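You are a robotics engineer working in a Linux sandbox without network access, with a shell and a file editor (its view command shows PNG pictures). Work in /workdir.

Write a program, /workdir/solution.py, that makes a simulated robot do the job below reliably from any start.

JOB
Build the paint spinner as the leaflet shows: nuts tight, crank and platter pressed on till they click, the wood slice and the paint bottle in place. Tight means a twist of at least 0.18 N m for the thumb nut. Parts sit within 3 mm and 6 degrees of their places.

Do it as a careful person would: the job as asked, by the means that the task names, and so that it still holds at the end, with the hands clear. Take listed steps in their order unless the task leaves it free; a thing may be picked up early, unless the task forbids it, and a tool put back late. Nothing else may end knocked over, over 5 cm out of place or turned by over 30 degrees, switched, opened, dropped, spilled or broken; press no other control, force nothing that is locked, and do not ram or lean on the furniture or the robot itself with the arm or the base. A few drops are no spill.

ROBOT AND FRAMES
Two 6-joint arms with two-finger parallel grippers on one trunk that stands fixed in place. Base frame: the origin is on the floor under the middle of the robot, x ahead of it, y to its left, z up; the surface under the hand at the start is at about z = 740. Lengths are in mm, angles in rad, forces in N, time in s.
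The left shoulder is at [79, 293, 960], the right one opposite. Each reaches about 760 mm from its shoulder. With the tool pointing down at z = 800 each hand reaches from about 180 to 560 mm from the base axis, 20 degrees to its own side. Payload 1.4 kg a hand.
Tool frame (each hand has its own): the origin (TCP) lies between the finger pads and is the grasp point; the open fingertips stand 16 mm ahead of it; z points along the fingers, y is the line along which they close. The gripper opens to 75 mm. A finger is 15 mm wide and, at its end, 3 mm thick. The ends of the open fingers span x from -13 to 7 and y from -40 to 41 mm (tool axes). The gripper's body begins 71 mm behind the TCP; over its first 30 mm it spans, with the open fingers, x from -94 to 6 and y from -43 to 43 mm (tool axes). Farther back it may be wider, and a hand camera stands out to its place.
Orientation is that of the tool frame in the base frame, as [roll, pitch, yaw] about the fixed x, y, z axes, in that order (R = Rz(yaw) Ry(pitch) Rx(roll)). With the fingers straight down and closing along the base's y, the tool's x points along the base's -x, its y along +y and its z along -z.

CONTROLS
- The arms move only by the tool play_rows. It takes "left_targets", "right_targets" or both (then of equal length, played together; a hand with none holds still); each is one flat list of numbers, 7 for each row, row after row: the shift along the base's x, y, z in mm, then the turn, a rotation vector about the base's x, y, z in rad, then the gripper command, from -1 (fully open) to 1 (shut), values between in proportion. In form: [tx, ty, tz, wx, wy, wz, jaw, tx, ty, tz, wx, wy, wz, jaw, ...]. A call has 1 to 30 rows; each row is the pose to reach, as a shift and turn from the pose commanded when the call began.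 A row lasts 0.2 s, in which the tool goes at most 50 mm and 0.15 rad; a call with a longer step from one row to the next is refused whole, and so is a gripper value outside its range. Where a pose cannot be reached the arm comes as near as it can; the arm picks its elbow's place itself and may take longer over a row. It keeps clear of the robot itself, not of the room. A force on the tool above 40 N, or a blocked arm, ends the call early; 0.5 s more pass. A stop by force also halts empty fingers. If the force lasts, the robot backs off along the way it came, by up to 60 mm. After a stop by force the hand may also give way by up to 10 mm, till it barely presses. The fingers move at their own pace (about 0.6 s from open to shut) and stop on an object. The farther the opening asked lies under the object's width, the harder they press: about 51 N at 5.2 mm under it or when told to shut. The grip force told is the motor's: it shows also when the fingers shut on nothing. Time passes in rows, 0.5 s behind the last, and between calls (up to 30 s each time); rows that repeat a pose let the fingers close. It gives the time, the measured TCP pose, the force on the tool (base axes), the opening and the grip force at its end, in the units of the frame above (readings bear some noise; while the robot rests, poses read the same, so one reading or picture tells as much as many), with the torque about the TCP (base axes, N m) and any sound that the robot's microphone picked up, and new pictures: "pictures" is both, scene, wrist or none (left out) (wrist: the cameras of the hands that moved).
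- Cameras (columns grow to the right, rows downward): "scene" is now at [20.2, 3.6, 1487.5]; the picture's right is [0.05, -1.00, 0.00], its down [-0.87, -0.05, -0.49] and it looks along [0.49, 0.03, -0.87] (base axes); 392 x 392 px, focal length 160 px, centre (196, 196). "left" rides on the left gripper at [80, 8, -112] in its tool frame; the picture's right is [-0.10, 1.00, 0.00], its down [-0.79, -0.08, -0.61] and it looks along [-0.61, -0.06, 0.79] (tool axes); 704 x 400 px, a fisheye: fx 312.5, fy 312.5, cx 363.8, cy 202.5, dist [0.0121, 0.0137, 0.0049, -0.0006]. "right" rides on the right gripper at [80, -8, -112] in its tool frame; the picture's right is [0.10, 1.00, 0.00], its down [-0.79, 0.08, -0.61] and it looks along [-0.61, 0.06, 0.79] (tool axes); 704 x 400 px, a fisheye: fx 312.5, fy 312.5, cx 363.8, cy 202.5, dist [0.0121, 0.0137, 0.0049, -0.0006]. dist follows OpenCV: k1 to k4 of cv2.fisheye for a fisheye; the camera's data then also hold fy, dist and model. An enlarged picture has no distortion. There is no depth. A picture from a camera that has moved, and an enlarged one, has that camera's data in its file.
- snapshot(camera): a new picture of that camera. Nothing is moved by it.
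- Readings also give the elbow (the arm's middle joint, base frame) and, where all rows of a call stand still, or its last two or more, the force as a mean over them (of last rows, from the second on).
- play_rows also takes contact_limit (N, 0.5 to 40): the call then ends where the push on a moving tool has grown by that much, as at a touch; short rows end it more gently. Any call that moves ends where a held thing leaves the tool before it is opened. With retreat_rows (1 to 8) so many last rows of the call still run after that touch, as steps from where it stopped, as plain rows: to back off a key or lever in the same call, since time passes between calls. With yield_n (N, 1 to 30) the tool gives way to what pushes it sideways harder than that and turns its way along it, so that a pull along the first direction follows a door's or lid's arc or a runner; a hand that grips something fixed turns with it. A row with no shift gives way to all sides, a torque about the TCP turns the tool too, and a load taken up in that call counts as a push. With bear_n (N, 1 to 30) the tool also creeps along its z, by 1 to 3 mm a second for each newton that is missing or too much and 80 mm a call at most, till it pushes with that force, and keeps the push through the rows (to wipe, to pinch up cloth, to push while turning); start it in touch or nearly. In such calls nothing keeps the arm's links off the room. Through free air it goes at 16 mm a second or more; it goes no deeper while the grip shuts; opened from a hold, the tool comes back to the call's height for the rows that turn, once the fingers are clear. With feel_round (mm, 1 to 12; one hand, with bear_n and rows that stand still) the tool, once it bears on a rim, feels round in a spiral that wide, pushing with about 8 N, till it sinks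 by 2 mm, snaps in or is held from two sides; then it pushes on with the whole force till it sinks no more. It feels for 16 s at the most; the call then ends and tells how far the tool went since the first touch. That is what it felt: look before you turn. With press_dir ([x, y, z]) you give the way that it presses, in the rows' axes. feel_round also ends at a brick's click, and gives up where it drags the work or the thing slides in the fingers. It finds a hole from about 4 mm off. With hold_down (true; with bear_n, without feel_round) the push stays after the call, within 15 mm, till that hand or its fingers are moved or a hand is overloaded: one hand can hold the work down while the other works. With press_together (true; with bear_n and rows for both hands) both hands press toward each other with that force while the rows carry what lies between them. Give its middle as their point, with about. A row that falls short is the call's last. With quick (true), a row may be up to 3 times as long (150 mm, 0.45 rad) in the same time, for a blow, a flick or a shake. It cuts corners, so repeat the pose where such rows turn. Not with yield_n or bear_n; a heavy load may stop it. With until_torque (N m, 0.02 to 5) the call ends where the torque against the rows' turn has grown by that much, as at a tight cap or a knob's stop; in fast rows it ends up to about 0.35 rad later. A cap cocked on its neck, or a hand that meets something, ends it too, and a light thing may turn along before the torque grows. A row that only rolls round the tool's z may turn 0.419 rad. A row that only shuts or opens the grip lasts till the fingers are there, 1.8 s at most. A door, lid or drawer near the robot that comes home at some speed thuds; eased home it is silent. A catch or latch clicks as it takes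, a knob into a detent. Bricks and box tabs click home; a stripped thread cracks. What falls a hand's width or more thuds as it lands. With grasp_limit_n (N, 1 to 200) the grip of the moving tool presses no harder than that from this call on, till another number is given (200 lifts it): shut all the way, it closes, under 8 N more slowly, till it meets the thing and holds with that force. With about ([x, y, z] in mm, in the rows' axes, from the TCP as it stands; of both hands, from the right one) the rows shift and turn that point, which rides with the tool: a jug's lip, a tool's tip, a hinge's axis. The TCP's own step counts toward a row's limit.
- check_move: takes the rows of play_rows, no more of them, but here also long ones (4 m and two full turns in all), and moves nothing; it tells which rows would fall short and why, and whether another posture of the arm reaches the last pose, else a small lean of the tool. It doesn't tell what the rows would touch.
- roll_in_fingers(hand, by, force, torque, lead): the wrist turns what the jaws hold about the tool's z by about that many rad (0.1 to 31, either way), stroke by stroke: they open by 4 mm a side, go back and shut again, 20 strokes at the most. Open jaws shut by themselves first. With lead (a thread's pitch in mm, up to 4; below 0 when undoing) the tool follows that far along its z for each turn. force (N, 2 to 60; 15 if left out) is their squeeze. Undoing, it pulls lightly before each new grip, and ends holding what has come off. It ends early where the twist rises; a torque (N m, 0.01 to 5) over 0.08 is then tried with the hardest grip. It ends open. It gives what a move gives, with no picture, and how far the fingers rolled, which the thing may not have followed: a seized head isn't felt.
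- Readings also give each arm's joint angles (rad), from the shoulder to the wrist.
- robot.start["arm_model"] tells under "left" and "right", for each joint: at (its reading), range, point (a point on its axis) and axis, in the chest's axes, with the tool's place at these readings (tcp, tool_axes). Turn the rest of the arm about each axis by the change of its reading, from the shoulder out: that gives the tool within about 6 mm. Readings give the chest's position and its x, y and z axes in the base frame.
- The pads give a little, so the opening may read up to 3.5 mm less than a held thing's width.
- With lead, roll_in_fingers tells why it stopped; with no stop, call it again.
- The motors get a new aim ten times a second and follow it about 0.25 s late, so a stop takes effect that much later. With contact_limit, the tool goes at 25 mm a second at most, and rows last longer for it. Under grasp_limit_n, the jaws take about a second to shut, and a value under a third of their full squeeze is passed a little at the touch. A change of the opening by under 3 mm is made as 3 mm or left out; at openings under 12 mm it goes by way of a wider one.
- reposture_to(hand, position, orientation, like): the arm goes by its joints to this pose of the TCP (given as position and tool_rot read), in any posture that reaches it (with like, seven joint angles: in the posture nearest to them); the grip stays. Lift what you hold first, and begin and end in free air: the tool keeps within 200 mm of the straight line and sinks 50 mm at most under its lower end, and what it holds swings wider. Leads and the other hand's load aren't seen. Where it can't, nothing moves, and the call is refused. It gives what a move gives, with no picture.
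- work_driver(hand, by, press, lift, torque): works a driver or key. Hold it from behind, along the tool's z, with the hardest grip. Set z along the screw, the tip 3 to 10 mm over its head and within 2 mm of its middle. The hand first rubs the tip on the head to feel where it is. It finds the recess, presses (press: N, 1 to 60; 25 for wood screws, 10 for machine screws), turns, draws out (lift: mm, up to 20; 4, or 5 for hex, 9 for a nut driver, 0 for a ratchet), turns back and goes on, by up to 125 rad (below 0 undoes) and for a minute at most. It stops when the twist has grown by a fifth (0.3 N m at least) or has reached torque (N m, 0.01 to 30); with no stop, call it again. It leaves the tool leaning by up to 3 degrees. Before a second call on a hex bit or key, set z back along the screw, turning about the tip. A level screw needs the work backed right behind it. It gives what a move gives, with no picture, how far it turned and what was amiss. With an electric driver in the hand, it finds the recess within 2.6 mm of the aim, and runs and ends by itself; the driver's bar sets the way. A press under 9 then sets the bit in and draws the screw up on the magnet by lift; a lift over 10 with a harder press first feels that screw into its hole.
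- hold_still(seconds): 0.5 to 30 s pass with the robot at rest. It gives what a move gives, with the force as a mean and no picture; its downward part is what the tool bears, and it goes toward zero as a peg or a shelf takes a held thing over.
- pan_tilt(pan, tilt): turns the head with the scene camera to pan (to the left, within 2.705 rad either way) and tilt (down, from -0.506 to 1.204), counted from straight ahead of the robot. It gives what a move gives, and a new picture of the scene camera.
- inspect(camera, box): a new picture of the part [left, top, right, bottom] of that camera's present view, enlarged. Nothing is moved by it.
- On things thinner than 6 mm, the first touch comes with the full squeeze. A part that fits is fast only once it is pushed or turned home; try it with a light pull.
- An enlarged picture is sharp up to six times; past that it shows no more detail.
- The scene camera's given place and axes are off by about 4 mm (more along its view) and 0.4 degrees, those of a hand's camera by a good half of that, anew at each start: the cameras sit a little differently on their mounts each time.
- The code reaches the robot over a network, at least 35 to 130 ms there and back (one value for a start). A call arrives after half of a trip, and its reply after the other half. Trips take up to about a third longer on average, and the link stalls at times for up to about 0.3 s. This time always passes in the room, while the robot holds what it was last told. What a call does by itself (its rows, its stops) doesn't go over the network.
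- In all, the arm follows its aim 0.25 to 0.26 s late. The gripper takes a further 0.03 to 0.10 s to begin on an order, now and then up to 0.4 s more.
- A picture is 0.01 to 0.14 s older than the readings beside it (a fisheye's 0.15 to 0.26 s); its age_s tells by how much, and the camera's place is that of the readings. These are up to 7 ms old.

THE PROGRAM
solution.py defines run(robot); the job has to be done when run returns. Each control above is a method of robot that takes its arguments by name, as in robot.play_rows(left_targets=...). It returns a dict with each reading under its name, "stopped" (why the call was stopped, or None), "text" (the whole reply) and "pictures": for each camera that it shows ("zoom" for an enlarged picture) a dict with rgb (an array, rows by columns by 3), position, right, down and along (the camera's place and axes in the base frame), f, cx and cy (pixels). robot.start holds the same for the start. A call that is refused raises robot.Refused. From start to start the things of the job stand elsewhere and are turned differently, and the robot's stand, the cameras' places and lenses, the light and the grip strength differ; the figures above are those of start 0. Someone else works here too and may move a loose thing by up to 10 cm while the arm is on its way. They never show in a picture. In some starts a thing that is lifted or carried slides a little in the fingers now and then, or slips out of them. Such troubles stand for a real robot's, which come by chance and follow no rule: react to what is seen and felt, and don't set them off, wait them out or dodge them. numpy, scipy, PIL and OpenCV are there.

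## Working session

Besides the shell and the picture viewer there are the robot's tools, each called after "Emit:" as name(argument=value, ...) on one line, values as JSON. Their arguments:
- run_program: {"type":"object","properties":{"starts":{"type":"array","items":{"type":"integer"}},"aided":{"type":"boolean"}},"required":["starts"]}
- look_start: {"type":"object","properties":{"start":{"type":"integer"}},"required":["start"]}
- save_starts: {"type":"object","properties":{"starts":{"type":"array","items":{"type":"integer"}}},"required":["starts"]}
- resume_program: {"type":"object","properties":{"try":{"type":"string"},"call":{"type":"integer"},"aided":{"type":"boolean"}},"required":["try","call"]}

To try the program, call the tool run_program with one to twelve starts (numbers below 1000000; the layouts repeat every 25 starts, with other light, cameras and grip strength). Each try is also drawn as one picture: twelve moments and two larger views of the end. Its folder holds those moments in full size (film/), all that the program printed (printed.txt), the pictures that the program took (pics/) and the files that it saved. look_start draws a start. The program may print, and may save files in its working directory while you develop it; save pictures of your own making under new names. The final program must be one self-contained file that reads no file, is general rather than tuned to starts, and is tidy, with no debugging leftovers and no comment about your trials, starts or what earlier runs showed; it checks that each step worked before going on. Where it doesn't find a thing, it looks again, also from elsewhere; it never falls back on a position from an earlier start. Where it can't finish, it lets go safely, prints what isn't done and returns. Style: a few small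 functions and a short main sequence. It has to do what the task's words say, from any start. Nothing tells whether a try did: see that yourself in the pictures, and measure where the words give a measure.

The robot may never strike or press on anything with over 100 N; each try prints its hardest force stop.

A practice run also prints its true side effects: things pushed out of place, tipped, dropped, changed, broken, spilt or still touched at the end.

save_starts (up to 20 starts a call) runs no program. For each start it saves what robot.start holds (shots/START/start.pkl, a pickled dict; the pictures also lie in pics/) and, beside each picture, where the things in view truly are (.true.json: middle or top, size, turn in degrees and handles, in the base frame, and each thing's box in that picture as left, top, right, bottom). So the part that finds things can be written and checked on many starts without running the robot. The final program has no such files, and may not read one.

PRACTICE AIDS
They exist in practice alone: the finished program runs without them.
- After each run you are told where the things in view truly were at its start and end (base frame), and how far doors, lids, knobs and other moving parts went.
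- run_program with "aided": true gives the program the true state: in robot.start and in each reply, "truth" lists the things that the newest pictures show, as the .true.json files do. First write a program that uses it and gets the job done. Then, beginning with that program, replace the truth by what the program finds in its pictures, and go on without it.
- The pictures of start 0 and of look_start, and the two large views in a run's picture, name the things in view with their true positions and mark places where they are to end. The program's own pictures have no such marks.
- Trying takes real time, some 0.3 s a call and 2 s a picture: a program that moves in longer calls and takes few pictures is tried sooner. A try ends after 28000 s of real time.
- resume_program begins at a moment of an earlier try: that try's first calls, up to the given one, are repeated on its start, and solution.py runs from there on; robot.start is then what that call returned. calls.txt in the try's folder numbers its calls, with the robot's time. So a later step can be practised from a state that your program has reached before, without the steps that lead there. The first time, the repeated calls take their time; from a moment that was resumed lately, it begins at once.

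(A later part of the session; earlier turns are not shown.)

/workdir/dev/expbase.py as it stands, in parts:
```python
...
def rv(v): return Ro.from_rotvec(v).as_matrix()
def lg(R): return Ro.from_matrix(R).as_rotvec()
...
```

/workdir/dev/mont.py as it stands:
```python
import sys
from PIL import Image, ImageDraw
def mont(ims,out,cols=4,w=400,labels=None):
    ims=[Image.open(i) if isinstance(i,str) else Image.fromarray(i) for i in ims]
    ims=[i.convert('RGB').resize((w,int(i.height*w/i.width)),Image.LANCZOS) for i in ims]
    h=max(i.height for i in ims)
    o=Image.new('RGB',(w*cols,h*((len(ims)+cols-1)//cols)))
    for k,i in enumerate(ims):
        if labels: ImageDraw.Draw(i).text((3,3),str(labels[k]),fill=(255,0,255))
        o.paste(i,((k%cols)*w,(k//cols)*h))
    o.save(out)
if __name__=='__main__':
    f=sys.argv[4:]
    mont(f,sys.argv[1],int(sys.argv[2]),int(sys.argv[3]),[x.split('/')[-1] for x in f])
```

```bash
cd /workdir; cat > dev/an2.py <<'E'
import sys,pickle,numpy as np,cv2
sys.path.insert(0,'dev')
from expbase import *
from scipy.optimize import least_squares
def cam(p): return np.array(p['position'],float),np.array([p['right'],p['down'],p['along']],float).T
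def orth(R):
    u,_,v=np.linalg.svd(R); return u@v
def proj(p,X,T=None):
    t,R=T or cam(p); d=(X-t)@R
    return np.stack([p['cx']+p['f']*d[...,0]/d[...,2],p['cy']+p['f']*d[...,1]/d[...,2]],-1),d[...,2]
X0,X1,Y0,Y1=150,850,-750,750
G=np.stack(np.broadcast_arrays(np.arange(X0,X1)[:,None],np.arange(Y0,Y1)[None],740),-1).astype(np.float32)
def warp(p,T=None,G=G,mask=None):
    uv,z=proj(p,G,T); uv=uv.astype(np.float32); uv[z<=1]=-10
    im=cv2.remap(p['rgb'],uv[...,0],uv[...,1],cv2.INTER_LINEAR)
    m=np.ones(p['rgb'].shape[:2],np.uint8) if mask is None else mask
    return im,cv2.erode(cv2.remap(m,uv[...,0],uv[...,1],cv2.INTER_NEAREST),np.ones((3,3)))>0
def hp(im,m):
    g=np.log(im.astype(np.float32)+10); m=m.astype(np.float32)[...,None]
    bl=lambda a,s:cv2.GaussianBlur(a*m,(0,0),s)/(cv2.GaussianBlur(m,(0,0),s)[...,None]+1e-4)
    g=(bl(g,1.0)-bl(g,8))*m
    return np.dstack([g[...,1],2*(g[...,0]-g[...,2])])
def ortho(L):
    O=np.zeros(G.shape,np.uint8); M=np.zeros(G.shape[:2],bool)
    for e in L:
        if e['tag']=='tile':
            im,m=warp(e['r']['pictures']['zoom']); O[m]=im[m]; M|=m
    return O,M
def tablemask(O):
    g=np.log(cv2.GaussianBlur(O,(0,0),1).astype(np.float32)+5); a=g[...,0]-g[...,2]; b=g[...,1]-g[...,2]
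    ma=np.median(a[150:500,300:1200]); mg=np.median(g[150:500,300:1200,1])
    m=((abs(a-ma)<.35)|((a-ma<1.0)&(a>ma)))&(g[...,1]-mg<.35)
    m=cv2.morphologyEx(m.astype(np.uint8),cv2.MORPH_CLOSE,np.ones((5,5)))
    return cv2.erode(m,np.ones((9,9)))>0
def locate(p,H,M,T=None):
    T=T or cam(p); T=(T[0],orth(T[1]))
    g=cv2.GaussianBlur(p['rgb'],(0,0),3).astype(float)
    mask=cv2.erode((g[...,0]-g[...,2]>0.22*g[...,0]).astype(np.uint8),np.ones((5,5)))
    mask=cv2.erode(cv2.morphologyEx(mask,cv2.MORPH_CLOSE,np.ones((9,9))),np.ones((9,9)))
    q=dict(p,rgb=cv2.GaussianBlur(p['rgb'],(0,0),1.2))
    for W,th in[(45,9),(12,4),(4,2),(3,1.5)]:
        im,m=warp(q,T,mask=mask); m&=np.linalg.norm(G-T[0],axis=-1)<480; h=hp(im,m); A=[];B=[]
        for i in range(W+20,G.shape[0]-W-20,12):
            for j in range(W+20,G.shape[1]-W-20,12):
                if not(m[i,j] and m[i-16:i+17,j-16:j+17].mean()>.97 and M[i-16:i+17,j-16:j+17].mean()>(.9 if W<20 else .3)): continue
                c=cv2.matchTemplate(H[i-16-W:i+17+W,j-16-W:j+17+W],h[i-16:i+17,j-16:j+17],cv2.TM_CCORR_NORMED)
                a,b=np.unravel_index(c.argmax(),c.shape)
                if c[a,b]<.6 or min(a,b)==0 or max(a,b)==2*W: continue
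                da=.5*(c[a-1,b]-c[a+1,b])/(c[a-1,b]-2*c[a,b]+c[a+1,b]-1e-9); db=.5*(c[a,b-1]-c[a,b+1])/(c[a,b-1]-2*c[a,b]+c[a,b+1]-1e-9)
                A.append(proj(p,G[i,j].astype(float),T)[0]); B.append(G[i,j]+[a-W+da,b-W+db,0])
        if len(A)<12: return None
        A=np.array(A);B=np.array(B,float);K=np.array([[p['f'],0,p['cx']],[0,p['f'],p['cy']],[0,0,1]])
        Hm,inl=cv2.findHomography(A,B[:,:2],cv2.RANSAC,th/2); inl=inl.ravel()>0
        def res(x):
            R=rv(x[3:]/300)@T[1]; d=np.c_[(A[inl]-[p['cx'],p['cy']])/p['f'],np.ones(inl.sum())]@R.T; t=T[0]+x[:3]
            return (((t+d*((740-t[2])/d[:,2:]))-B[inl])[:,:2]*[1,.5]).ravel()
        s=least_squares(res,np.zeros(6),loss='soft_l1',f_scale=.4); T=(T[0]+s.x[:3],rv(s.x[3:]/300)@T[1])
    return T,inl.sum(),np.std(s.fun)
if __name__=='__main__':
    L=pickle.load(open(sys.argv[1]+'/log.pkl','rb'))
    O,M=ortho(L); TM=tablemask(O)&M; H=hp(O,TM)
    cv2.imwrite('pics/a.png',np.vstack([O[::-1,::-1,::-1],(O*TM[...,None])[::-1,::-1,::-1]]))
    out=[]
    for e in L:
        if (e['tag'] or '').startswith('view_'):
            h=e['tag'][5:]; p=e['r']['pictures']['zoom']; s=locate(p,H,TM)
            if s is None: continue
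            t0,R0=cam(p); R0=orth(R0); (t,R),n,sd=s
            tp=np.array(e['last'][h+'_position']); dR=R@R0.T
            out.append(dict(h=h,last=e['last'],cmd=e['cmd'][h],T0=(t0,R0),T=(t,R),n=n,sd=sd,dp=t+dR@(tp-t0)-tp,dr=np.degrees(lg(dR))))
    pickle.dump(out,open(sys.argv[1]+'/loc.pkl','wb'))
    for h in['left','right']:
        for o in out:
            if o['h']==h: print(h[0],np.round(o['last'][h+'_position']),'dp',o['dp'].round(1),'dr',o['dr'].round(1),o['n'],round(o['sd'],2))
E
time python3 dev/an2.py runs/006_start4 > /tmp/o4.txt & python3 dev/an2.py runs/006_start29 > /tmp/o29.txt; wait; head -52 /tmp/o4.txt
```

```text
l [434. 344. 892.] dp [-11.1   4.8   3.2] dr [ 0.7 -2.6  2. ] 384 0.16
l [572. 449. 897.] dp [-12.1   0.7   4.5] dr [ 0.5 -2.2  1.8] 320 0.15
l [450. 324. 851.] dp [-11.5   4.5   3.4] dr [ 0.6 -2.5  2. ] 283 0.15
l [607. 481. 886.] dp [-14.2  -1.1   6.7] dr [-0.2 -2.4  1.8] 167 0.14
l [505. 273. 864.] dp [-8.9  1.4  3.6] dr [ 0.7 -2.9  2. ] 392 0.19
l [411. 393. 888.] dp [-11.2   4.8   3.6] dr [ 1.  -2.2  1.8] 349 0.15
l [486. 234. 856.] dp [-11.5   2.9   4.3] dr [ 0.2 -2.5  2.1] 175 0.16
l [415. 346. 852.] dp [-11.2   2.1   4.2] dr [ 0.7 -2.4  1.8] 289 0.14
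l [486. 317. 900.] dp [-8.4  3.   3. ] dr [ 1.1 -2.8  2. ] 360 0.21
l [472. 383. 898.] dp [-9.   2.3  3.1] dr [ 1.1 -2.5  1.8] 356 0.16
l [593. 175. 903.] dp [-14.6   1.5   6.5] dr [-0.9 -2.2  2.2] 210 0.15
l [428. 309. 860.] dp [-8.6  1.3  3.7] dr [ 0.9 -2.9  1.8] 330 0.18
l [368. 334. 886.] dp [-11.1   5.9   4. ] dr [ 0.7 -2.5  2. ] 328 0.16
l [450. 220. 881.] dp [-8.7  1.1  3.4] dr [ 0.5 -3.1  2.1] 332 0.19
l [534. 262. 894.] dp [-11.9  -0.2   3.1] dr [ 0.4 -2.6  1.9] 356 0.15
l [445. 419. 887.] dp [-10.    4.    2.5] dr [ 1.2 -2.3  1.8] 354 0.15
l [609. 298. 870.] dp [-6.1  1.5 15.9] dr [ 0.1 -4.4  2.3] 276 0.17
l [375. 392. 866.] dp [-11.7   5.2   3.8] dr [ 1.  -2.2  1.8] 280 0.15
l [614. 250. 880.] dp [-14.4   1.3   6.3] dr [-0.6 -2.3  2.2] 242 0.15
l [578. 434. 905.] dp [-12.4   1.5   5.8] dr [ 0.2 -2.3  1.9] 315 0.14
l [552. 221. 862.] dp [-12.5   1.1   5.1] dr [-0.1 -2.5  2.1] 256 0.16
l [513. 239. 858.] dp [-11.6  -0.4   3.2] dr [ 0.3 -2.7  1.8] 260 0.16
l [504. 443. 862.] dp [-10.7   2.9   2.4] dr [ 1.2 -2.2  1.8] 322 0.16
l [494. 212. 863.] dp [-11.8   2.3   3.7] dr [ 0.2 -2.5  2. ] 218 0.16
l [481. 150. 863.] dp [-11.4   0.2   3.8] dr [-0.2 -2.7  2.1] 164 0.16
l [484. 150. 864.] dp [-11.3  -0.1   4.1] dr [-0.2 -2.7  2.1] 173 0.15
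l [486. 149. 863.] dp [-11.8  -0.1   3.7] dr [-0.2 -2.7  2.1] 155 0.18
l [488. 149. 864.] dp [-11.6  -0.6   2.6] dr [-0.2 -2.9  2. ] 155 0.31
l [490. 148. 863.] dp [-12.2  -1.2   3.8] dr [-0.2 -2.7  1.9] 153 0.14
l [492. 148. 863.] dp [-12.2  -1.5   3.7] dr [-0.2 -2.7  1.9] 151 0.16
l [491. 148. 863.] dp [-11.9  -1.1   3.5] dr [-0.2 -2.7  2. ] 149 0.17
l [488. 149. 860.] dp [-11.8  -1.1   3.5] dr [-0.2 -2.7  1.9] 162 0.17
l [486. 149. 857.] dp [-11.4  -0.4   3.3] dr [-0.1 -2.7  2.1] 167 0.16
l [483. 150. 853.] dp [-11.7  -0.    3.4] dr [-0.1 -2.7  2. ] 155 0.15
l [481. 150. 855.] dp [-11.    0.7   3.8] dr [-0.4 -2.4  2. ] 159 0.18
l [479. 150. 855.] dp [-11.3   0.3   3.4] dr [-0.1 -2.6  2.1] 173 0.15
l [477. 151. 854.] dp [-10.8   1.1   3.7] dr [-0.4 -2.4  2.1] 151 0.19
l [475. 151. 854.] dp [-11.2   1.    3.7] dr [-0.3 -2.6  2. ] 157 0.14
l [475. 152. 855.] dp [-11.3   0.4   3.3] dr [-0.1 -2.7  2. ] 158 0.14
l [475. 153. 855.] dp [-11.8  -1.1   3.4] dr [-0.1 -2.7  2. ] 164 0.15
l [474. 154. 855.] dp [-11.8  -1.2   3.5] dr [-0.2 -2.6  1.8] 161 0.16
l [474. 155. 854.] dp [-11.9  -1.6   3.2] dr [-0.2 -2.7  1.8] 154 0.14
l [474. 158. 855.] dp [-12.   -1.7   3.9] dr [-0.1 -2.6  1.9] 157 0.18
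l [474. 159. 854.] dp [-11.7  -1.8   3.8] dr [-0.1 -2.7  1.9] 157 0.16
l [474. 159. 854.] dp [-11.6  -1.1   3.7] dr [-0.1 -2.5  2. ] 170 0.15
l [473. 158. 854.] dp [-11.4   0.1   4.1] dr [-0.2 -2.5  2. ] 165 0.17
l [473. 158. 854.] dp [-11.4   0.3   3.5] dr [-0.1 -2.7  2.1] 173 0.15
l [474. 157. 855.] dp [-11.5   0.6   3.4] dr [-0.1 -2.7  2.1] 176 0.14
l [474. 154. 856.] dp [-11.1   0.4   3.7] dr [-0.1 -2.6  2.2] 159 0.16
l [475. 152. 858.] dp [-11.2   0.9   3.8] dr [-0.3 -2.6  2.1] 162 0.14
l [475. 150. 859.] dp [-11.    1.5   4.6] dr [-0.7 -2.4  2. ] 147 0.17
l [475. 147. 861.] dp [-11.    0.9   4. ] dr [-0.4 -2.5  2.2] 155 0.2
real	5m18.790s
user	5m5.341s
sys	0m9.624s
```

View /workdir/pics/a.png

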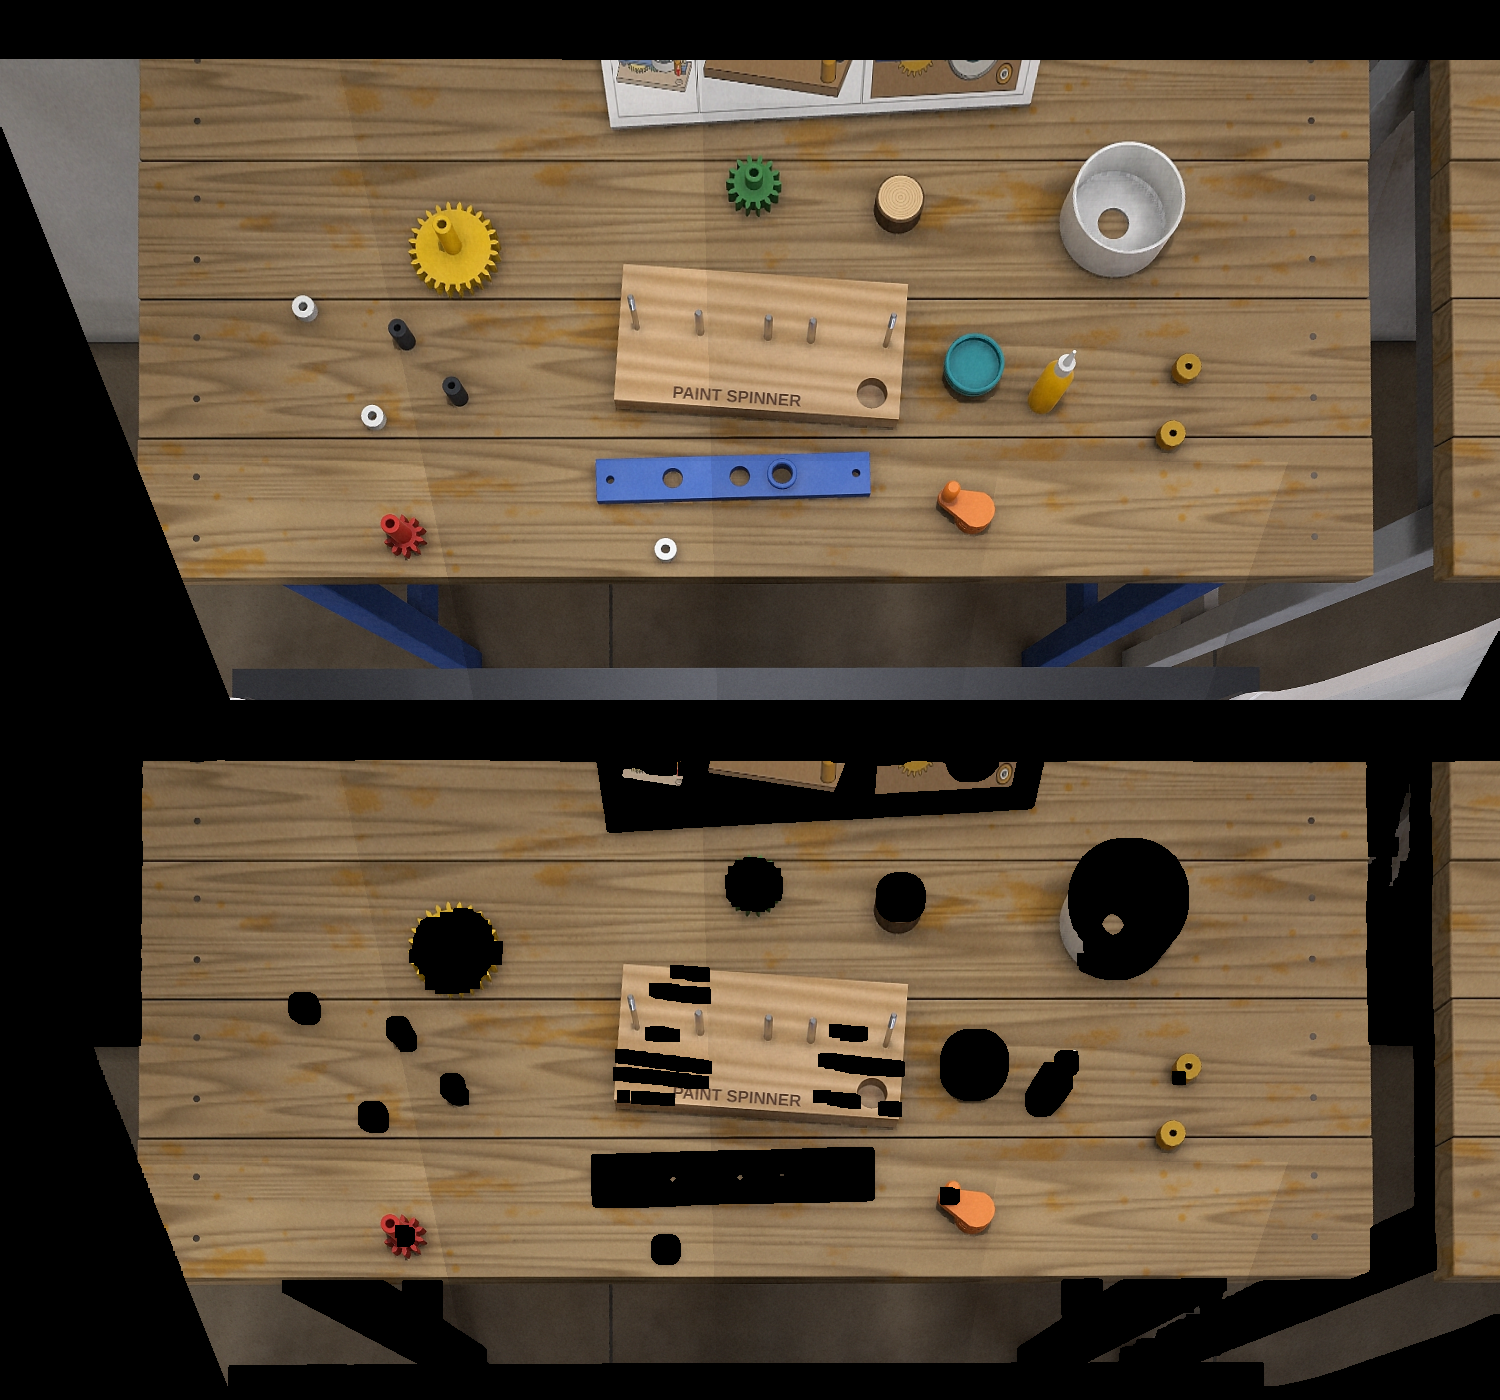

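```bash
cd /workdir; cat > dev/an3.py <<'E'
import sys,pickle,numpy as np
sys.path.insert(0,'dev')
from expbase import *
from scipy.optimize import least_squares
def chain(m):
    at=np.array(m['at']); P=np.array(m['point'],float); A=np.array(m['axis'],float)
    return at,P,A,np.array(m['tcp'],float),np.array(m['tool_axes'],float).T
def fk(C,q):
    at,P,A,t,R0=C; R=np.eye(3); o=np.zeros(3); ax=[];pt=[]
    for j in [0,1,3,4,5,6]:
        ax.append(R@A[j]); pt.append(R@P[j]+o+[0,0,960])
        r=rv(A[j]/np.linalg.norm(A[j])*(q[j]-at[j])); o=o+R@(P[j]-r@P[j]); R=R@r
    return R@t+o+[0,0,960],R@R0,np.array(ax),np.array(pt)
st=pickle.load(open('shots/4/start.pkl','rb'))
for run in ['runs/006_start4','runs/006_start29']:
    out=pickle.load(open(run+'/loc.pkl','rb'))
    for h in ['left','right']:
        C=chain(st['arm_model'][h]); O=[o for o in out if o['h']==h]; O=O[:len(O)-28]
        A=[];b=[]
        for o in O:
            p,R,ax,pt=fk(C,o['last'][h+'_joint angles'])
            J=np.vstack([np.cross(ax,p-pt).T,ax.T])
            sk=lambda v:np.cross(np.eye(3),v)
            Tl=np.block([[R,np.zeros((3,3))],[np.zeros((3,3)),R]])
            W=np.block([[np.eye(3),-sk(p-[500,0,740])],[np.zeros((3,3)),np.eye(3)]])
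            tau=np.cross(ax,(p+R@[-44,0,-110])-pt)[:,2]/300
            A.append(np.c_[J*.03,Tl*[3,3,3,.01,.01,.01],W*[4,4,4,.003,.003,.007],J*tau*.01]); b.append(np.r_[o['dp'],np.radians(o['dr'])])
        A=np.array(A);b=np.array(b); w=np.array([1,1,1,200,200,200])
        s=least_squares(lambda x:np.r_[((A@x-b)*w).ravel(),x*.5],np.zeros(A.shape[2]),loss='soft_l1')
        x=s.x; print(run,h,len(O),'joint deg',np.degrees(x[:6]*.03),'tool',x[6:9]*3,np.degrees(x[9:12]*.01),'world',x[12:15]*4,np.degrees(x[15:18]*[.003,.003,.007]),'sag',np.degrees(x[18:]*.01))
        r=(b-A@x)*[1,1,1,57.3,57.3,57.3]; print('  mean err',b.mean(0)*[1,1,1,57.3,57.3,57.3],'sd',b.std(0)*[1,1,1,57.3,57.3,57.3]); print('  res sd',r.std(0),'max',abs(r).max(0))
        for o,rr in zip(O,r):
            if abs(rr[:3]).max()>3: print('    ',o['last'][h+'_position'],o['last'][h+'_joint angles'],rr,o['n'])
E
python3 dev/an3.py; grep -c . /tmp/o29.txt; sed -n 25,52p /tmp/o29.txt | cut -c1-90
```

```text
runs/006_start4 left 24 joint deg [ 0.46 -0.68  0.45 -1.99  1.05  2.06] tool [ 1.49 -0.57 -5.69] [ 0.11 -0.13 -0.18] world [-14.54   4.    -0.62] [-0.13 -0.58  0.07] sag [ 0.   -0.37  0.3  -1.04 -0.02  0.  ]
  mean err [-11.05   2.26   4.54   0.47  -2.57   1.95] sd [1.99 1.81 2.65 0.54 0.46 0.16]
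  res sd [1.32 0.86 2.16 0.05 0.41 0.15] max [ 6.25  2.21 10.54  0.13  2.01  0.28]
     [609.4, 297.6, 869.5] [0.005, 1.154, 0.0, 0.483, 1.161, 1.573, 0.005] [ 6.25  0.61 10.54  0.09 -2.01  0.28] 276
runs/006_start4 right 24 joint deg [ 0.43 -0.43  0.57  4.36  0.9  -1.05] tool [-0.5   2.16 -5.65] [-0.07 -0.18 -0.17] world [ 9.19  5.99 -4.17] [ 0.35 -0.95 -0.03] sag [-0.   -0.69  1.72 -2.1   0.01  0.  ]
  mean err [-9.5   7.97 -2.11 -0.62  3.06  1.38] sd [2.34 3.4  2.87 0.71 0.24 0.33]
  res sd [1.17 1.3  0.86 0.08 0.13 0.18] max [4.86 2.62 2.45 0.16 0.49 0.33]
     [637.7, -329.4, 893.9] [-0.049, 1.122, 0.0, 0.478, 1.052, 1.58, 0.016] [-4.86 -0.26 -2.45 -0.11  0.2  -0.3 ] 185
runs/006_start29 left 24 joint deg [ 0.19 -0.79  0.79 -2.83  1.41  1.9 ] tool [0.43 0.49 0.03] [ 0.24 -0.11 -0.2 ] world [-5.95  4.72  5.33] [-0.14 -0.55 -0.07] sag [ 0.   -0.41  0.03 -0.36 -0.06  0.  ]
  mean err [ 1.14  7.25  3.1   0.76 -2.87  1.98] sd [1.73 1.56 3.45 0.53 0.52 0.13]
  res sd [1.49 0.84 2.71 0.07 0.45 0.12] max [ 7.12  2.04 12.94  0.18  2.24  0.23]
     [609.7, 296.7, 870.1] [0.009, 1.143, 0.0, 0.501, 1.148, 1.578, 0.003] [ 7.12  1.46 12.94  0.04 -2.24  0.13] 291
runs/006_start29 right 23 joint deg [ 0.39 -0.72  0.67  3.83  0.67 -1.24] tool [ 4.01  0.53 -5.83] [ 0.07 -0.11 -0.14] world [21.49  7.15 -1.11] [ 0.3  -1.49  0.  ] sag [-0.   -0.98  1.22 -0.01 -0.08  0.  ]
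  mean err [-1.77  8.3  -2.84 -0.59  2.55  1.57] sd [1.2  4.47 3.49 0.73 0.23 0.3 ]
  res sd [0.57 1.39 0.77 0.09 0.18 0.18] max [1.46 2.47 2.27 0.24 0.61 0.33]
103
l [483. 150. 864.] dp [1.3 3.6 0.9] dr [ 0.1 -3.1  2.2] 160 0.16
l [484. 150. 863.] dp [0.9 3.2 1.7] dr [ 0.1 -3.   2.1] 160 0.17
l [486. 149. 863.] dp [1.3 3.  1.3] dr [ 0.  -3.1  2.1] 163 0.15
l [488. 149. 862.] dp [0.7 2.4 1.7] dr [ 0.1 -3.   2.1] 169 0.2
l [490. 149. 863.] dp [0.5 2.4 1.5] dr [ 0.1 -3.   2. ] 155 0.17
l [492. 149. 863.] dp [0.4 1.8 1.2] dr [ 0.1 -3.1  1.9] 158 0.16
l [492. 149. 863.] dp [0.8 1.8 1.6] dr [ 0.1 -3.   1.9] 163 0.18
l [488. 150. 858.] dp [1.  2.4 1.2] dr [ 0.1 -3.   2.1] 161 0.21
l [487. 150. 856.] dp [1.3 2.9 1.1] dr [ 0.2 -2.9  2.1] 166 0.19
l [484. 150. 853.] dp [1.2 3.3 0.9] dr [ 0.2 -3.   2.2] 161 0.17
l [482. 151. 854.] dp [1.3 3.3 1.7] dr [ 0.1 -2.9  2. ] 149 0.18
l [480. 151. 854.] dp [1.2 3.2 0.3] dr [ 0.2 -2.9  2.2] 159 0.16
l [478. 151. 853.] dp [1.2 3.5 1.6] dr [ 0.1 -2.9  2.1] 161 0.18
l [476. 152. 854.] dp [1.3 3.6 0.7] dr [ 0.1 -3.1  2.1] 172 0.17
l [475. 153. 854.] dp [1.2 2.7 1.1] dr [ 0.3 -3.   2.2] 171 0.19
l [475. 154. 854.] dp [0.8 2.7 0.9] dr [ 0.2 -3.   2. ] 173 0.17
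l [475. 154. 854.] dp [0.6 1.9 1. ] dr [ 0.1 -3.   1.9] 178 0.16
l [474. 156. 853.] dp [0.4 1.2 1. ] dr [ 0.1 -3.   1.8] 179 0.16
l [475. 158. 854.] dp [0.6 1.1 0.3] dr [ 0.2 -2.9  1.9] 172 0.18
l [474. 160. 853.] dp [0.3 1.3 0.9] dr [ 0.2 -3.   1.9] 175 0.17
l [474. 159. 853.] dp [0.3 2.  0.8] dr [ 0.1 -3.1  1.9] 172 0.18
l [474. 158. 853.] dp [0.9 2.7 0.8] dr [ 0.1 -3.   2. ] 177 0.17
l [474. 157. 853.] dp [1.  3.3 0.9] dr [ 0.2 -3.   2.2] 178 0.17
l [474. 156. 855.] dp [1.2 3.6 0.9] dr [ 0.2 -3.1  2.2] 170 0.16
l [474. 154. 855.] dp [1.2 3.4 0.6] dr [ 0.1 -3.1  2.1] 169 0.15
l [475. 152. 857.] dp [1.1 3.5 1.7] dr [ 0.1 -2.9  2.2] 177 0.18
l [475. 149. 858.] dp [0.9 3.4 1.5] dr [ 0.1 -3.   2.2] 177 0.16
l [475. 147. 859.] dp [1.3 3.3 1.9] dr [ 0.1 -2.9  2.2] 175 0.17
```

```bash
cd /workdir; cat > /tmp/t.py <<'E'
import sys,pickle,numpy as np
sys.path.insert(0,'dev')
from an2 import *
from mont import mont
L=pickle.load(open('runs/006_start4/log.pkl','rb'))
ims=[]
for i,e in enumerate(L):
    if e['tag']=='view_left' and e['last']['left_position'][0]>600:
        p=e['r']['pictures']['zoom']; t,R=cam(p); Rt=Ro.from_euler('xyz',e['last']['left_tool_rot']).as_matrix()
        print(e['last']['left_position'],Rt.T@(t-e['last']['left_position']),(Rt.T@R).T.ravel().round(4),p['f'],p['cx'],p['cy'],p['age_s'],e['last']['time_s'],e['last']['left_joint angles'],e['last']['left_moment'])
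        ims.append(p['rgb'])
mont(ims,'pics/a.png',3,500)
E
python3 /tmp/t.py
```

```text
[607.1, 481.3, 886.5] [  78.77    8.06 -111.55] [-0.1   1.   -0.   -0.79 -0.08 -0.61 -0.61 -0.06  0.79] 471.6 351.4 382.3 0.184 19.4 [-0.312, 0.845, 0.0, 1.087, 0.569, 1.613, 0.058] [0.0, 0.01, -0.02]
[609.4, 297.6, 869.5] [  79.34    7.97 -111.81] [-0.1   1.   -0.   -0.79 -0.08 -0.61 -0.61 -0.06  0.79] 471.6 351.4 382.3 0.18 62.1 [0.005, 1.154, 0.0, 0.483, 1.161, 1.573, 0.005] [0.04, 0.03, 0.04]
[613.8, 250.2, 879.8] [  79.36    8.65 -111.57] [-0.1   1.    0.   -0.79 -0.08 -0.61 -0.61 -0.06  0.79] 471.6 351.4 382.3 0.187 68.4 [0.087, 0.874, 0.0, 1.016, 0.728, 1.553, -0.03] [0.04, 0.01, -0.02]
```

View /workdir/pics/a.png

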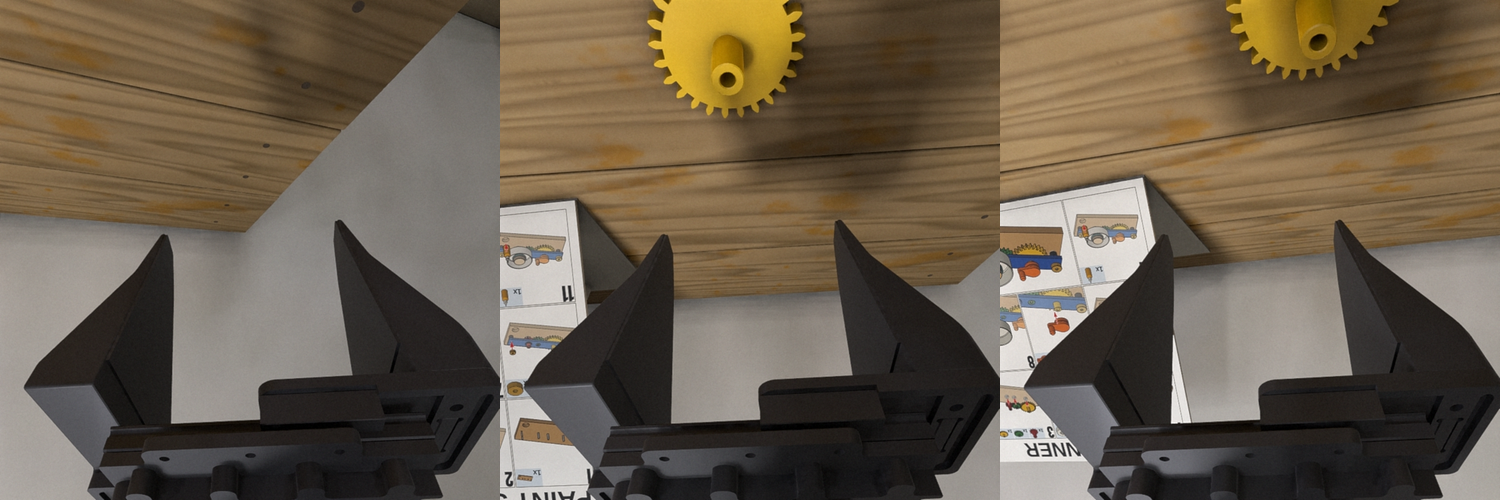

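```bash
cd /workdir; mkdir -p dev/src; cat > dev/src/a_geom.py <<'E'
import itertools
from dataclasses import dataclass, field

import cv2
import numpy as np
from scipy.spatial.transform import Rotation

TABLE_Z = 740.0
DEG = np.pi / 180
UP = np.array([0.0, 0.0, 1.0])


# ---------------------------------------------------------------- poses (4 x 4 matrices, mm)

def rot(vector):
    return Rotation.from_rotvec(vector).as_matrix()


def rotvec(matrix):
    return Rotation.from_matrix(matrix).as_rotvec()


def pose(position=(0, 0, 0), rotation=np.eye(3)):
    out = np.eye(4)
    out[:3, :3], out[:3, 3] = rotation, position
    return out


def upright(x, y, z, yaw=0.0):
    return pose((x, y, z), rot(UP * yaw))


def yaw_of(frame):
    return np.arctan2(frame[1, 0], frame[0, 0])


def inv(frame):
    return pose(-frame[:3, :3].T @ frame[:3, 3], frame[:3, :3].T)


def apply(frame, points):
    return np.asarray(points) @ frame[:3, :3].T + frame[:3, 3]


def shifted(frame, shift):
    return pose(frame[:3, 3] + shift, frame[:3, :3])


def wrap(angle, period=2 * np.pi):
    return (angle + period / 2) % period - period / 2


def unit(vectors):
    return vectors / (np.linalg.norm(vectors, axis=-1, keepdims=True) + 1e-9)


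# ---------------------------------------------------------------- kinematics

SHOULDER = {"left": np.array([60.0, 300.0, 960.0]), "right": np.array([60.0, -300.0, 960.0])}
SHOULDER_OFFSET, UPPER_ARM, FOREARM, WRIST_LINK = 20.0, 264.0, 252.2, 74.0
WRIST_IN_TOOL = np.array([-44.0, 0.0, -166.3])
TOOL_DOWN = np.diag([-1.0, 1.0, -1.0])


def tool_rotation(heading, tilt):
    """Fingers down, closing level and across the heading, tips leaning ahead by tilt."""
    return rot(UP * heading) @ rot([0, -tilt, 0]) @ TOOL_DOWN


def inverse_kinematics(side, tool):
    """Swing, shoulder, elbow bend, wrist pitch, wrist side and roll for a tool pose, and the arm's stretch."""
    x, y, z = apply(tool, WRIST_IN_TOOL) - SHOULDER[side]
    swing = np.arctan2(y, x)
    c, s = np.cos(swing), np.sin(swing)
    hand = np.array([[c, s, 0], [-s, c, 0], [0, 0, 1]]) @ tool[:3, :3] @ TOOL_DOWN
    lean, aside = np.arctan2(-hand[0, 2], hand[2, 2]), np.arcsin(np.clip(-hand[1, 2], -1, 1))
    roll = np.arctan2(hand[1, 0], hand[1, 1])
    out = np.hypot(x, y) - SHOULDER_OFFSET - WRIST_LINK * np.sin(lean)
    up = z + WRIST_LINK * np.cos(lean)
    stretch = np.hypot(out, up)
    bend = np.arccos(np.clip((stretch ** 2 - UPPER_ARM ** 2 - FOREARM ** 2) / (2 * UPPER_ARM * FOREARM), -1, 1))
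    shoulder = np.arctan2(out, up) - np.arctan2(FOREARM * np.sin(bend), UPPER_ARM + FOREARM * np.cos(bend))
    return np.array([swing, shoulder, bend, np.pi - 0.240 - shoulder - bend - lean, aside, roll]), stretch


def forward_kinematics(side, joints):
    swing, shoulder, bend, pitch, aside, roll = joints
    lean = np.pi - 0.240 - shoulder - bend - pitch
    out = UPPER_ARM * np.sin(shoulder) + FOREARM * np.sin(shoulder + bend) + WRIST_LINK * np.sin(lean)
    up = UPPER_ARM * np.cos(shoulder) + FOREARM * np.cos(shoulder + bend) - WRIST_LINK * np.cos(lean)
    rotation = Rotation.from_euler("ZYX", [swing, -lean, aside]).as_matrix() @ rot(UP * roll) @ TOOL_DOWN
    wrist = SHOULDER[side] + rot(UP * swing) @ [out + SHOULDER_OFFSET, 0, up]
    return pose(wrist - rotation @ WRIST_IN_TOOL, rotation)
E
cat > /tmp/t.py <<'E'
import sys,pickle
exec(open('dev/src/a_geom.py').read())
np.set_printoptions(precision=1,suppress=True,linewidth=170)
L=pickle.load(open(sys.argv[1]+'/log.pkl','rb'))
for h in ['left','right']:
    prev=None; D=[]
    for e in L:
        if e['tag'] in('small','pose'):
            r=e['r']; T=pose(r[h+'_position'],Rotation.from_euler('xyz',r[h+'_tool_rot']).as_matrix())
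            q,_=inverse_kinematics(h,T); qc,_=inverse_kinematics(h,pose(*e['cmd'][h]))
            assert abs(forward_kinematics(h,q)-T).max()<1e-6
            if prev is not None and h=='left' and len(D)<50: print(e['tag'][0],'q2 %.2f'%q[1],'dqc',(qc-prev[1])*1e3,'dq',(q-prev[0])*1e3,'lag',(qc-q)*1e3)
            D.append(q-np.array(r[h+'_joint angles'])[[0,1,3,4,5,6]]*[-1 if h=='left' else 1,1,1,1,1,1]); prev=q,qc
    print(np.array(D)[:3]*1000)
E
python3 /tmp/t.py runs/006_start4
```

```text
p q2 1.04 dqc [ 254.8  493.3 -876.9   61.8   26.5  917.2] dq [ 252.   492.5 -881.6   57.9   23.1  906.8] lag [ 2.9 10.9 -6.3  4.2  5.   5.9]
p q2 0.61 dqc [-288.3 -454.7  948.5 -209.2  -70.  -926. ] dq [-283.7 -426.   934.8 -207.7  -68.5 -913.4] lag [ -1.7 -17.9   7.4   2.7   3.5  -6.7]
p q2 0.84 dqc [ 317.1  257.7 -449.7 -410.    97.9  927.7] dq [ 312.6  229.9 -440.6 -398.6   92.8  911.7] lag [ 2.7 10.  -1.7 -8.8  8.7  9.3]
p q2 0.78 dqc [-346.4  -84.6  104.6  531.6   47.3  745.7] dq [-340.5  -64.4  100.7  517.7   59.5  746.6] lag [ -3.1 -10.2   2.2   5.2  -3.5   8.4]
p q2 0.46 dqc [  241.4  -326.4   431.5   -83.8  -158.6 -1528.8] dq [  234.6  -323.1   427.9   -84.5  -157.4 -1512.7] lag [  3.6 -13.5   5.7   5.9  -4.7  -7.7]
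p q2 0.73 dqc [-395.6  304.1 -329.5   -6.3   -0.6  171.8] dq [-388.6  270.5 -301.5  -12.2   -7.9  158.5] lag [ -3.3  20.1 -22.3  11.8   2.6   5.7]
p q2 0.47 dqc [ 309.7 -294.9  465.6 -206.4   30.9  323.5] dq [ 298.8 -259.8  433.6 -188.9   31.7  324.2] lag [  7.5 -15.    9.7  -5.7   1.8   5. ]
p q2 0.67 dqc [ -30.5  239.1 -549.4  393.6  106.7 1165.8] dq [ -21.7  207.3 -520.5  376.6  105.7 1167.3] lag [ -1.3  16.8 -19.2  11.4   2.8   3.5]
p q2 0.67 dqc [ 133.8  -18.4   33.2  -59.8  -28.1 -501.9] dq [ 128.2    0.     7.   -42.3  -17.2 -488.9] lag [ 4.3 -1.6  7.  -6.1 -8.1 -9.6]
p q2 0.81 dqc [-456.5  154.4 -211.4 -378.6  -78.3 -494.6] dq [-450.8  136.2 -194.6 -376.5  -76.9 -497.6] lag [-1.4 16.6 -9.8 -8.2 -9.6 -6.6]
p q2 0.49 dqc [ 304.1 -343.7  646.1  149.3  117.9  856.5] dq [ 295.8 -320.2  639.3  138.1  113.2  849. ] lag [ 6.9 -6.9 -3.   3.  -4.9  1. ]
p q2 0.24 dqc [  -35.6  -249.8   244.2    19.8  -169.8 -1678.9] dq [  -25.7  -246.2   235.2    16.3  -170.6 -1673.4] lag [ -3.  -10.6   5.9   6.5  -4.1  -4.5]
p q2 0.60 dqc [-182.8  377.4 -499.5  147.3  130.2 1695.7] dq [-182.7  355.9 -486.5  152.1  121.6 1682.7] lag [-3.1 10.9 -7.1  1.7  4.6  8.5]
p q2 0.99 dqc [  63.6  392.7 -742.5  285.2  -49.3 -839.4] dq [  57.9  394.3 -745.6  285.8  -42.3 -822.7] lag [ 2.6  9.4 -4.   1.1 -2.4 -8.1]
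p q2 0.65 dqc [ 399.4 -376.   656.1 -252.    21.6  257. ] dq [ 400.6 -344.   637.1 -248.8   18.   242.9] lag [  1.4 -22.6  14.9  -2.2   1.2   6. ]
p q2 1.15 dqc [-327.1  510.3 -815.1   39.4  -20.3 -240.4] dq [-322.7  504.4 -838.3   60.6  -17.8 -229.2] lag [ -3.  -16.7  38.2 -23.4  -1.3  -5.3]
p q2 0.33 dqc [ 253.9 -805.7 1350.1 -292.1  -89.2 -761. ] dq [ 242.8 -820.3 1399.8 -323.2  -88.4 -758. ] lag [  8.   -2.1 -11.5   7.7  -2.1  -8.2]
p q2 0.87 dqc [-333.7  557.9 -869.  -115.4   78.   741.9] dq [-325.7  540.5 -868.4 -108.    71.6  725.5] lag [  0.   15.4 -12.    0.3   4.2   8.1]
p q2 0.87 dqc [ 339.7   -6.7 -104.1  209.9   37.9   78.8] dq [ 338.6   -7.4 -109.7  203.4   38.5   84.4] lag [ 1.1 16.1 -6.4  6.8  3.6  2.5]
p q2 0.91 dqc [-414.5   41.8   54.8   82.1  -35.4  -96. ] dq [-412.1   45.4   55.4   83.6  -26.7  -90.2] lag [-1.2 12.4 -7.   5.2 -5.  -3.3]
p q2 0.91 dqc [ 28.1  -8.1  33.7 138.3   7.    7.8] dq [ 25.   -0.   19.7 146.4  -0.1   0.9] lag [ 1.9  4.3  7.  -2.9  2.2  3.6]
p q2 0.97 dqc [ 451.5   52.4 -116.5   64.4    7.6   97.1] dq [ 450.8   58.1 -124.9   69.9   10.3   95. ] lag [ 2.6 -1.3 15.4 -8.4 -0.5  5.6]
p q2 0.80 dqc [-553.5 -176.4  275.8 -109.6  -73.5 -723. ] dq [-550.1 -167.2  298.6 -122.2  -69.6 -710.8] lag [ -0.8 -10.5  -7.5   4.3  -4.4  -6.7]
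s q2 0.82 dqc [-104.8   43.   -36.9  -17.7   72.3  696.6] dq [-103.1   17.1  -27.4  -20.2   63.1  685.8] lag [ -2.5  15.5 -17.1   6.8   4.8   4.1]
s q2 0.83 dqc [  1.4   9.3 -16.7   7.3  -0.1  -1.4] dq [  0.5  11.2 -20.7   8.5  -0.   -0.5] lag [ -1.7  13.6 -13.1   5.6   4.7   3.3]
s q2 0.84 dqc [  1.4   9.5 -17.    7.5  -0.1  -1.4] dq [  0.4  10.9 -24.8  11.9  -1.   -0.4] lag [-0.7 12.2 -5.2  1.3  5.5  2.3]
s q2 0.85 dqc [  1.4   9.7 -17.4   7.7  -0.1  -1.4] dq [  0.6  10.4 -15.    5.6  -0.1  -0.6] lag [ 0.1 11.4 -7.6  3.4  5.5  1.5]
s q2 0.86 dqc [  1.4   9.8 -17.7   7.9  -0.1  -1.4] dq [  1.1  10.8 -21.    9.2   0.   -0.1] lag [ 0.4 10.5 -4.3  2.1  5.3  0.3]
s q2 0.87 dqc [  1.4  10.  -18.1   8.1  -0.1  -1.4] dq [  0.3  10.8 -15.9   5.1  -0.   -0.3] lag [ 1.4  9.7 -6.6  5.1  5.2 -0.8]
s q2 0.89 dqc [  1.4  10.2 -18.5   8.3  -0.1  -1.3] dq [  1.5  11.7 -23.5  12.8   0.    0.5] lag [ 1.2  8.2 -1.7  0.6  5.1 -2.6]
s q2 0.88 dqc [ -1.4 -10.2  18.5  -8.3   0.1   1.3] dq [-2.1 -2.1  3.9 -1.7  0.   0.1] lag [ 2.   0.1 13.  -5.9  5.2 -1.4]
s q2 0.88 dqc [ -1.4 -10.   18.1  -8.1   0.1   1.4] dq [-0.5 -2.5 19.8 -6.2  1.7  0.5] lag [ 1.1 -7.3 11.3 -7.9  3.7 -0.5]
s q2 0.88 dqc [-1.4 -9.8 17.7 -7.9  0.1  1.4] dq [-1.1 -0.6 13.6 -6.  -0.2  0.1] lag [  0.8 -16.6  15.5  -9.8   4.1   0.7]
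s q2 0.88 dqc [-1.4 -9.7 17.4 -7.7  0.1  1.4] dq [-0.  -3.8 20.6 -9.9 -0.2  0. ] lag [ -0.6 -22.5  12.2  -7.6   4.4   2.1]
s q2 0.87 dqc [-1.4 -9.5 17.  -7.5  0.1  1.4] dq [ -1.  -11.7  15.8  -6.1   0.2   1. ] lag [ -1.  -20.3  13.5  -9.    4.4   2.5]
s q2 0.86 dqc [-1.4 -9.3 16.7 -7.3  0.1  1.4] dq [-0.8 -7.8 12.3 -2.5 -0.   0.8] lag [ -1.6 -21.8  17.8 -13.9   4.6   3.1]
s q2 0.85 dqc [-1.4 -9.2 16.4 -7.2  0.1  1.4] dq [ -0.   -9.8  21.3 -11.4   0.    0. ] lag [ -3.  -21.2  13.   -9.6   4.7   4.5]
s q2 0.84 dqc [-1.4 -9.1 16.1 -7.   0.1  1.4] dq [ -1.3 -11.7  22.1 -10.4  -0.1  -0.7] lag [ -3.1 -18.6   7.   -6.2   4.9   6.6]
s q2 0.83 dqc [ 4.  -3.2  5.7 -2.5 -0.4 -4. ] dq [ 0.5 -4.8  5.5 -2.7  0.2  1.5] lag [  0.4 -17.    7.2  -6.    4.3   1.1]
s q2 0.83 dqc [ 4.  -3.1  5.6 -2.4 -0.4 -4. ] dq [ 3.2 -0.5  0.5  0.  -0.1 -1.2] lag [  1.2 -19.7  12.2  -8.4   4.   -1.7]
s q2 0.83 dqc [ 4.  -3.1  5.5 -2.4 -0.4 -4. ] dq [ 1.3 -3.5  6.3 -2.7 -0.  -0.3] lag [  3.9 -19.2  11.4  -8.1   3.6  -5.4]
s q2 0.82 dqc [ 4.1 -3.   5.4 -2.3 -0.4 -4. ] dq [ 2.1 -3.3  7.5 -4.2 -0.2 -2.1] lag [  5.8 -18.9   9.3  -6.2   3.4  -7.3]
s q2 0.82 dqc [ 4.1 -3.   5.3 -2.3 -0.4 -4. ] dq [ 5.9 -3.6  3.1  0.4 -0.5 -5.8] lag [  4.  -18.4  11.4  -8.9   3.5  -5.5]
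s q2 0.82 dqc [ 4.1 -2.9  5.2 -2.2 -0.4 -4.1] dq [ 3.  -1.1  5.8 -2.7 -0.3 -3. ] lag [  5.1 -20.2  10.8  -8.5   3.4  -6.5]
s q2 0.82 dqc [-4.1  2.9 -5.2  2.2  0.4  4.1] dq [-1.1 -0.9  3.1 -2.3  0.1  1.1] lag [  2.1 -16.4   2.4  -4.    3.7  -3.6]
s q2 0.82 dqc [-4.1  3.  -5.3  2.3  0.4  4. ] dq [-1.9 -0.4 -0.6  0.9  0.1  0.9] lag [ -0.  -13.   -2.3  -2.6   4.   -0.4]
s q2 0.82 dqc [-4.1  3.  -5.4  2.3  0.4  4. ] dq [-1.7  0.3  0.2 -0.5 -0.  -0.3] lag [ -2.4 -10.3  -7.8   0.3   4.5   3.9]
s q2 0.82 dqc [-4.   3.1 -5.5  2.4  0.4  4. ] dq [-1.6  0.2 -3.7  1.5  0.2  1.6] lag [-4.9 -7.4 -9.6  1.1  4.7  6.4]
s q2 0.82 dqc [-4.   3.1 -5.6  2.4  0.4  4. ] dq [-5.   0.8 -7.5  1.7  0.5  4. ] lag [-3.9 -5.1 -7.6  1.8  4.6  6.4]
[[    0.6     0.6  -238.6    -1.9 -1570.3    -0.2]
 [    0.6     4.1  -249.2     5.  -1571.2    -0.4]
 [   -0.2     0.1  -242.4     2.3 -1569.7     0.2]]
[[    0.8     0.7  -239.4     0.  -1571.6  -125.4]
 [   -0.1     5.   -251.5     6.2 -1551.1    94.1]
 [   -0.2     0.3  -239.8     0.1 -1580.6   -50.9]]
```

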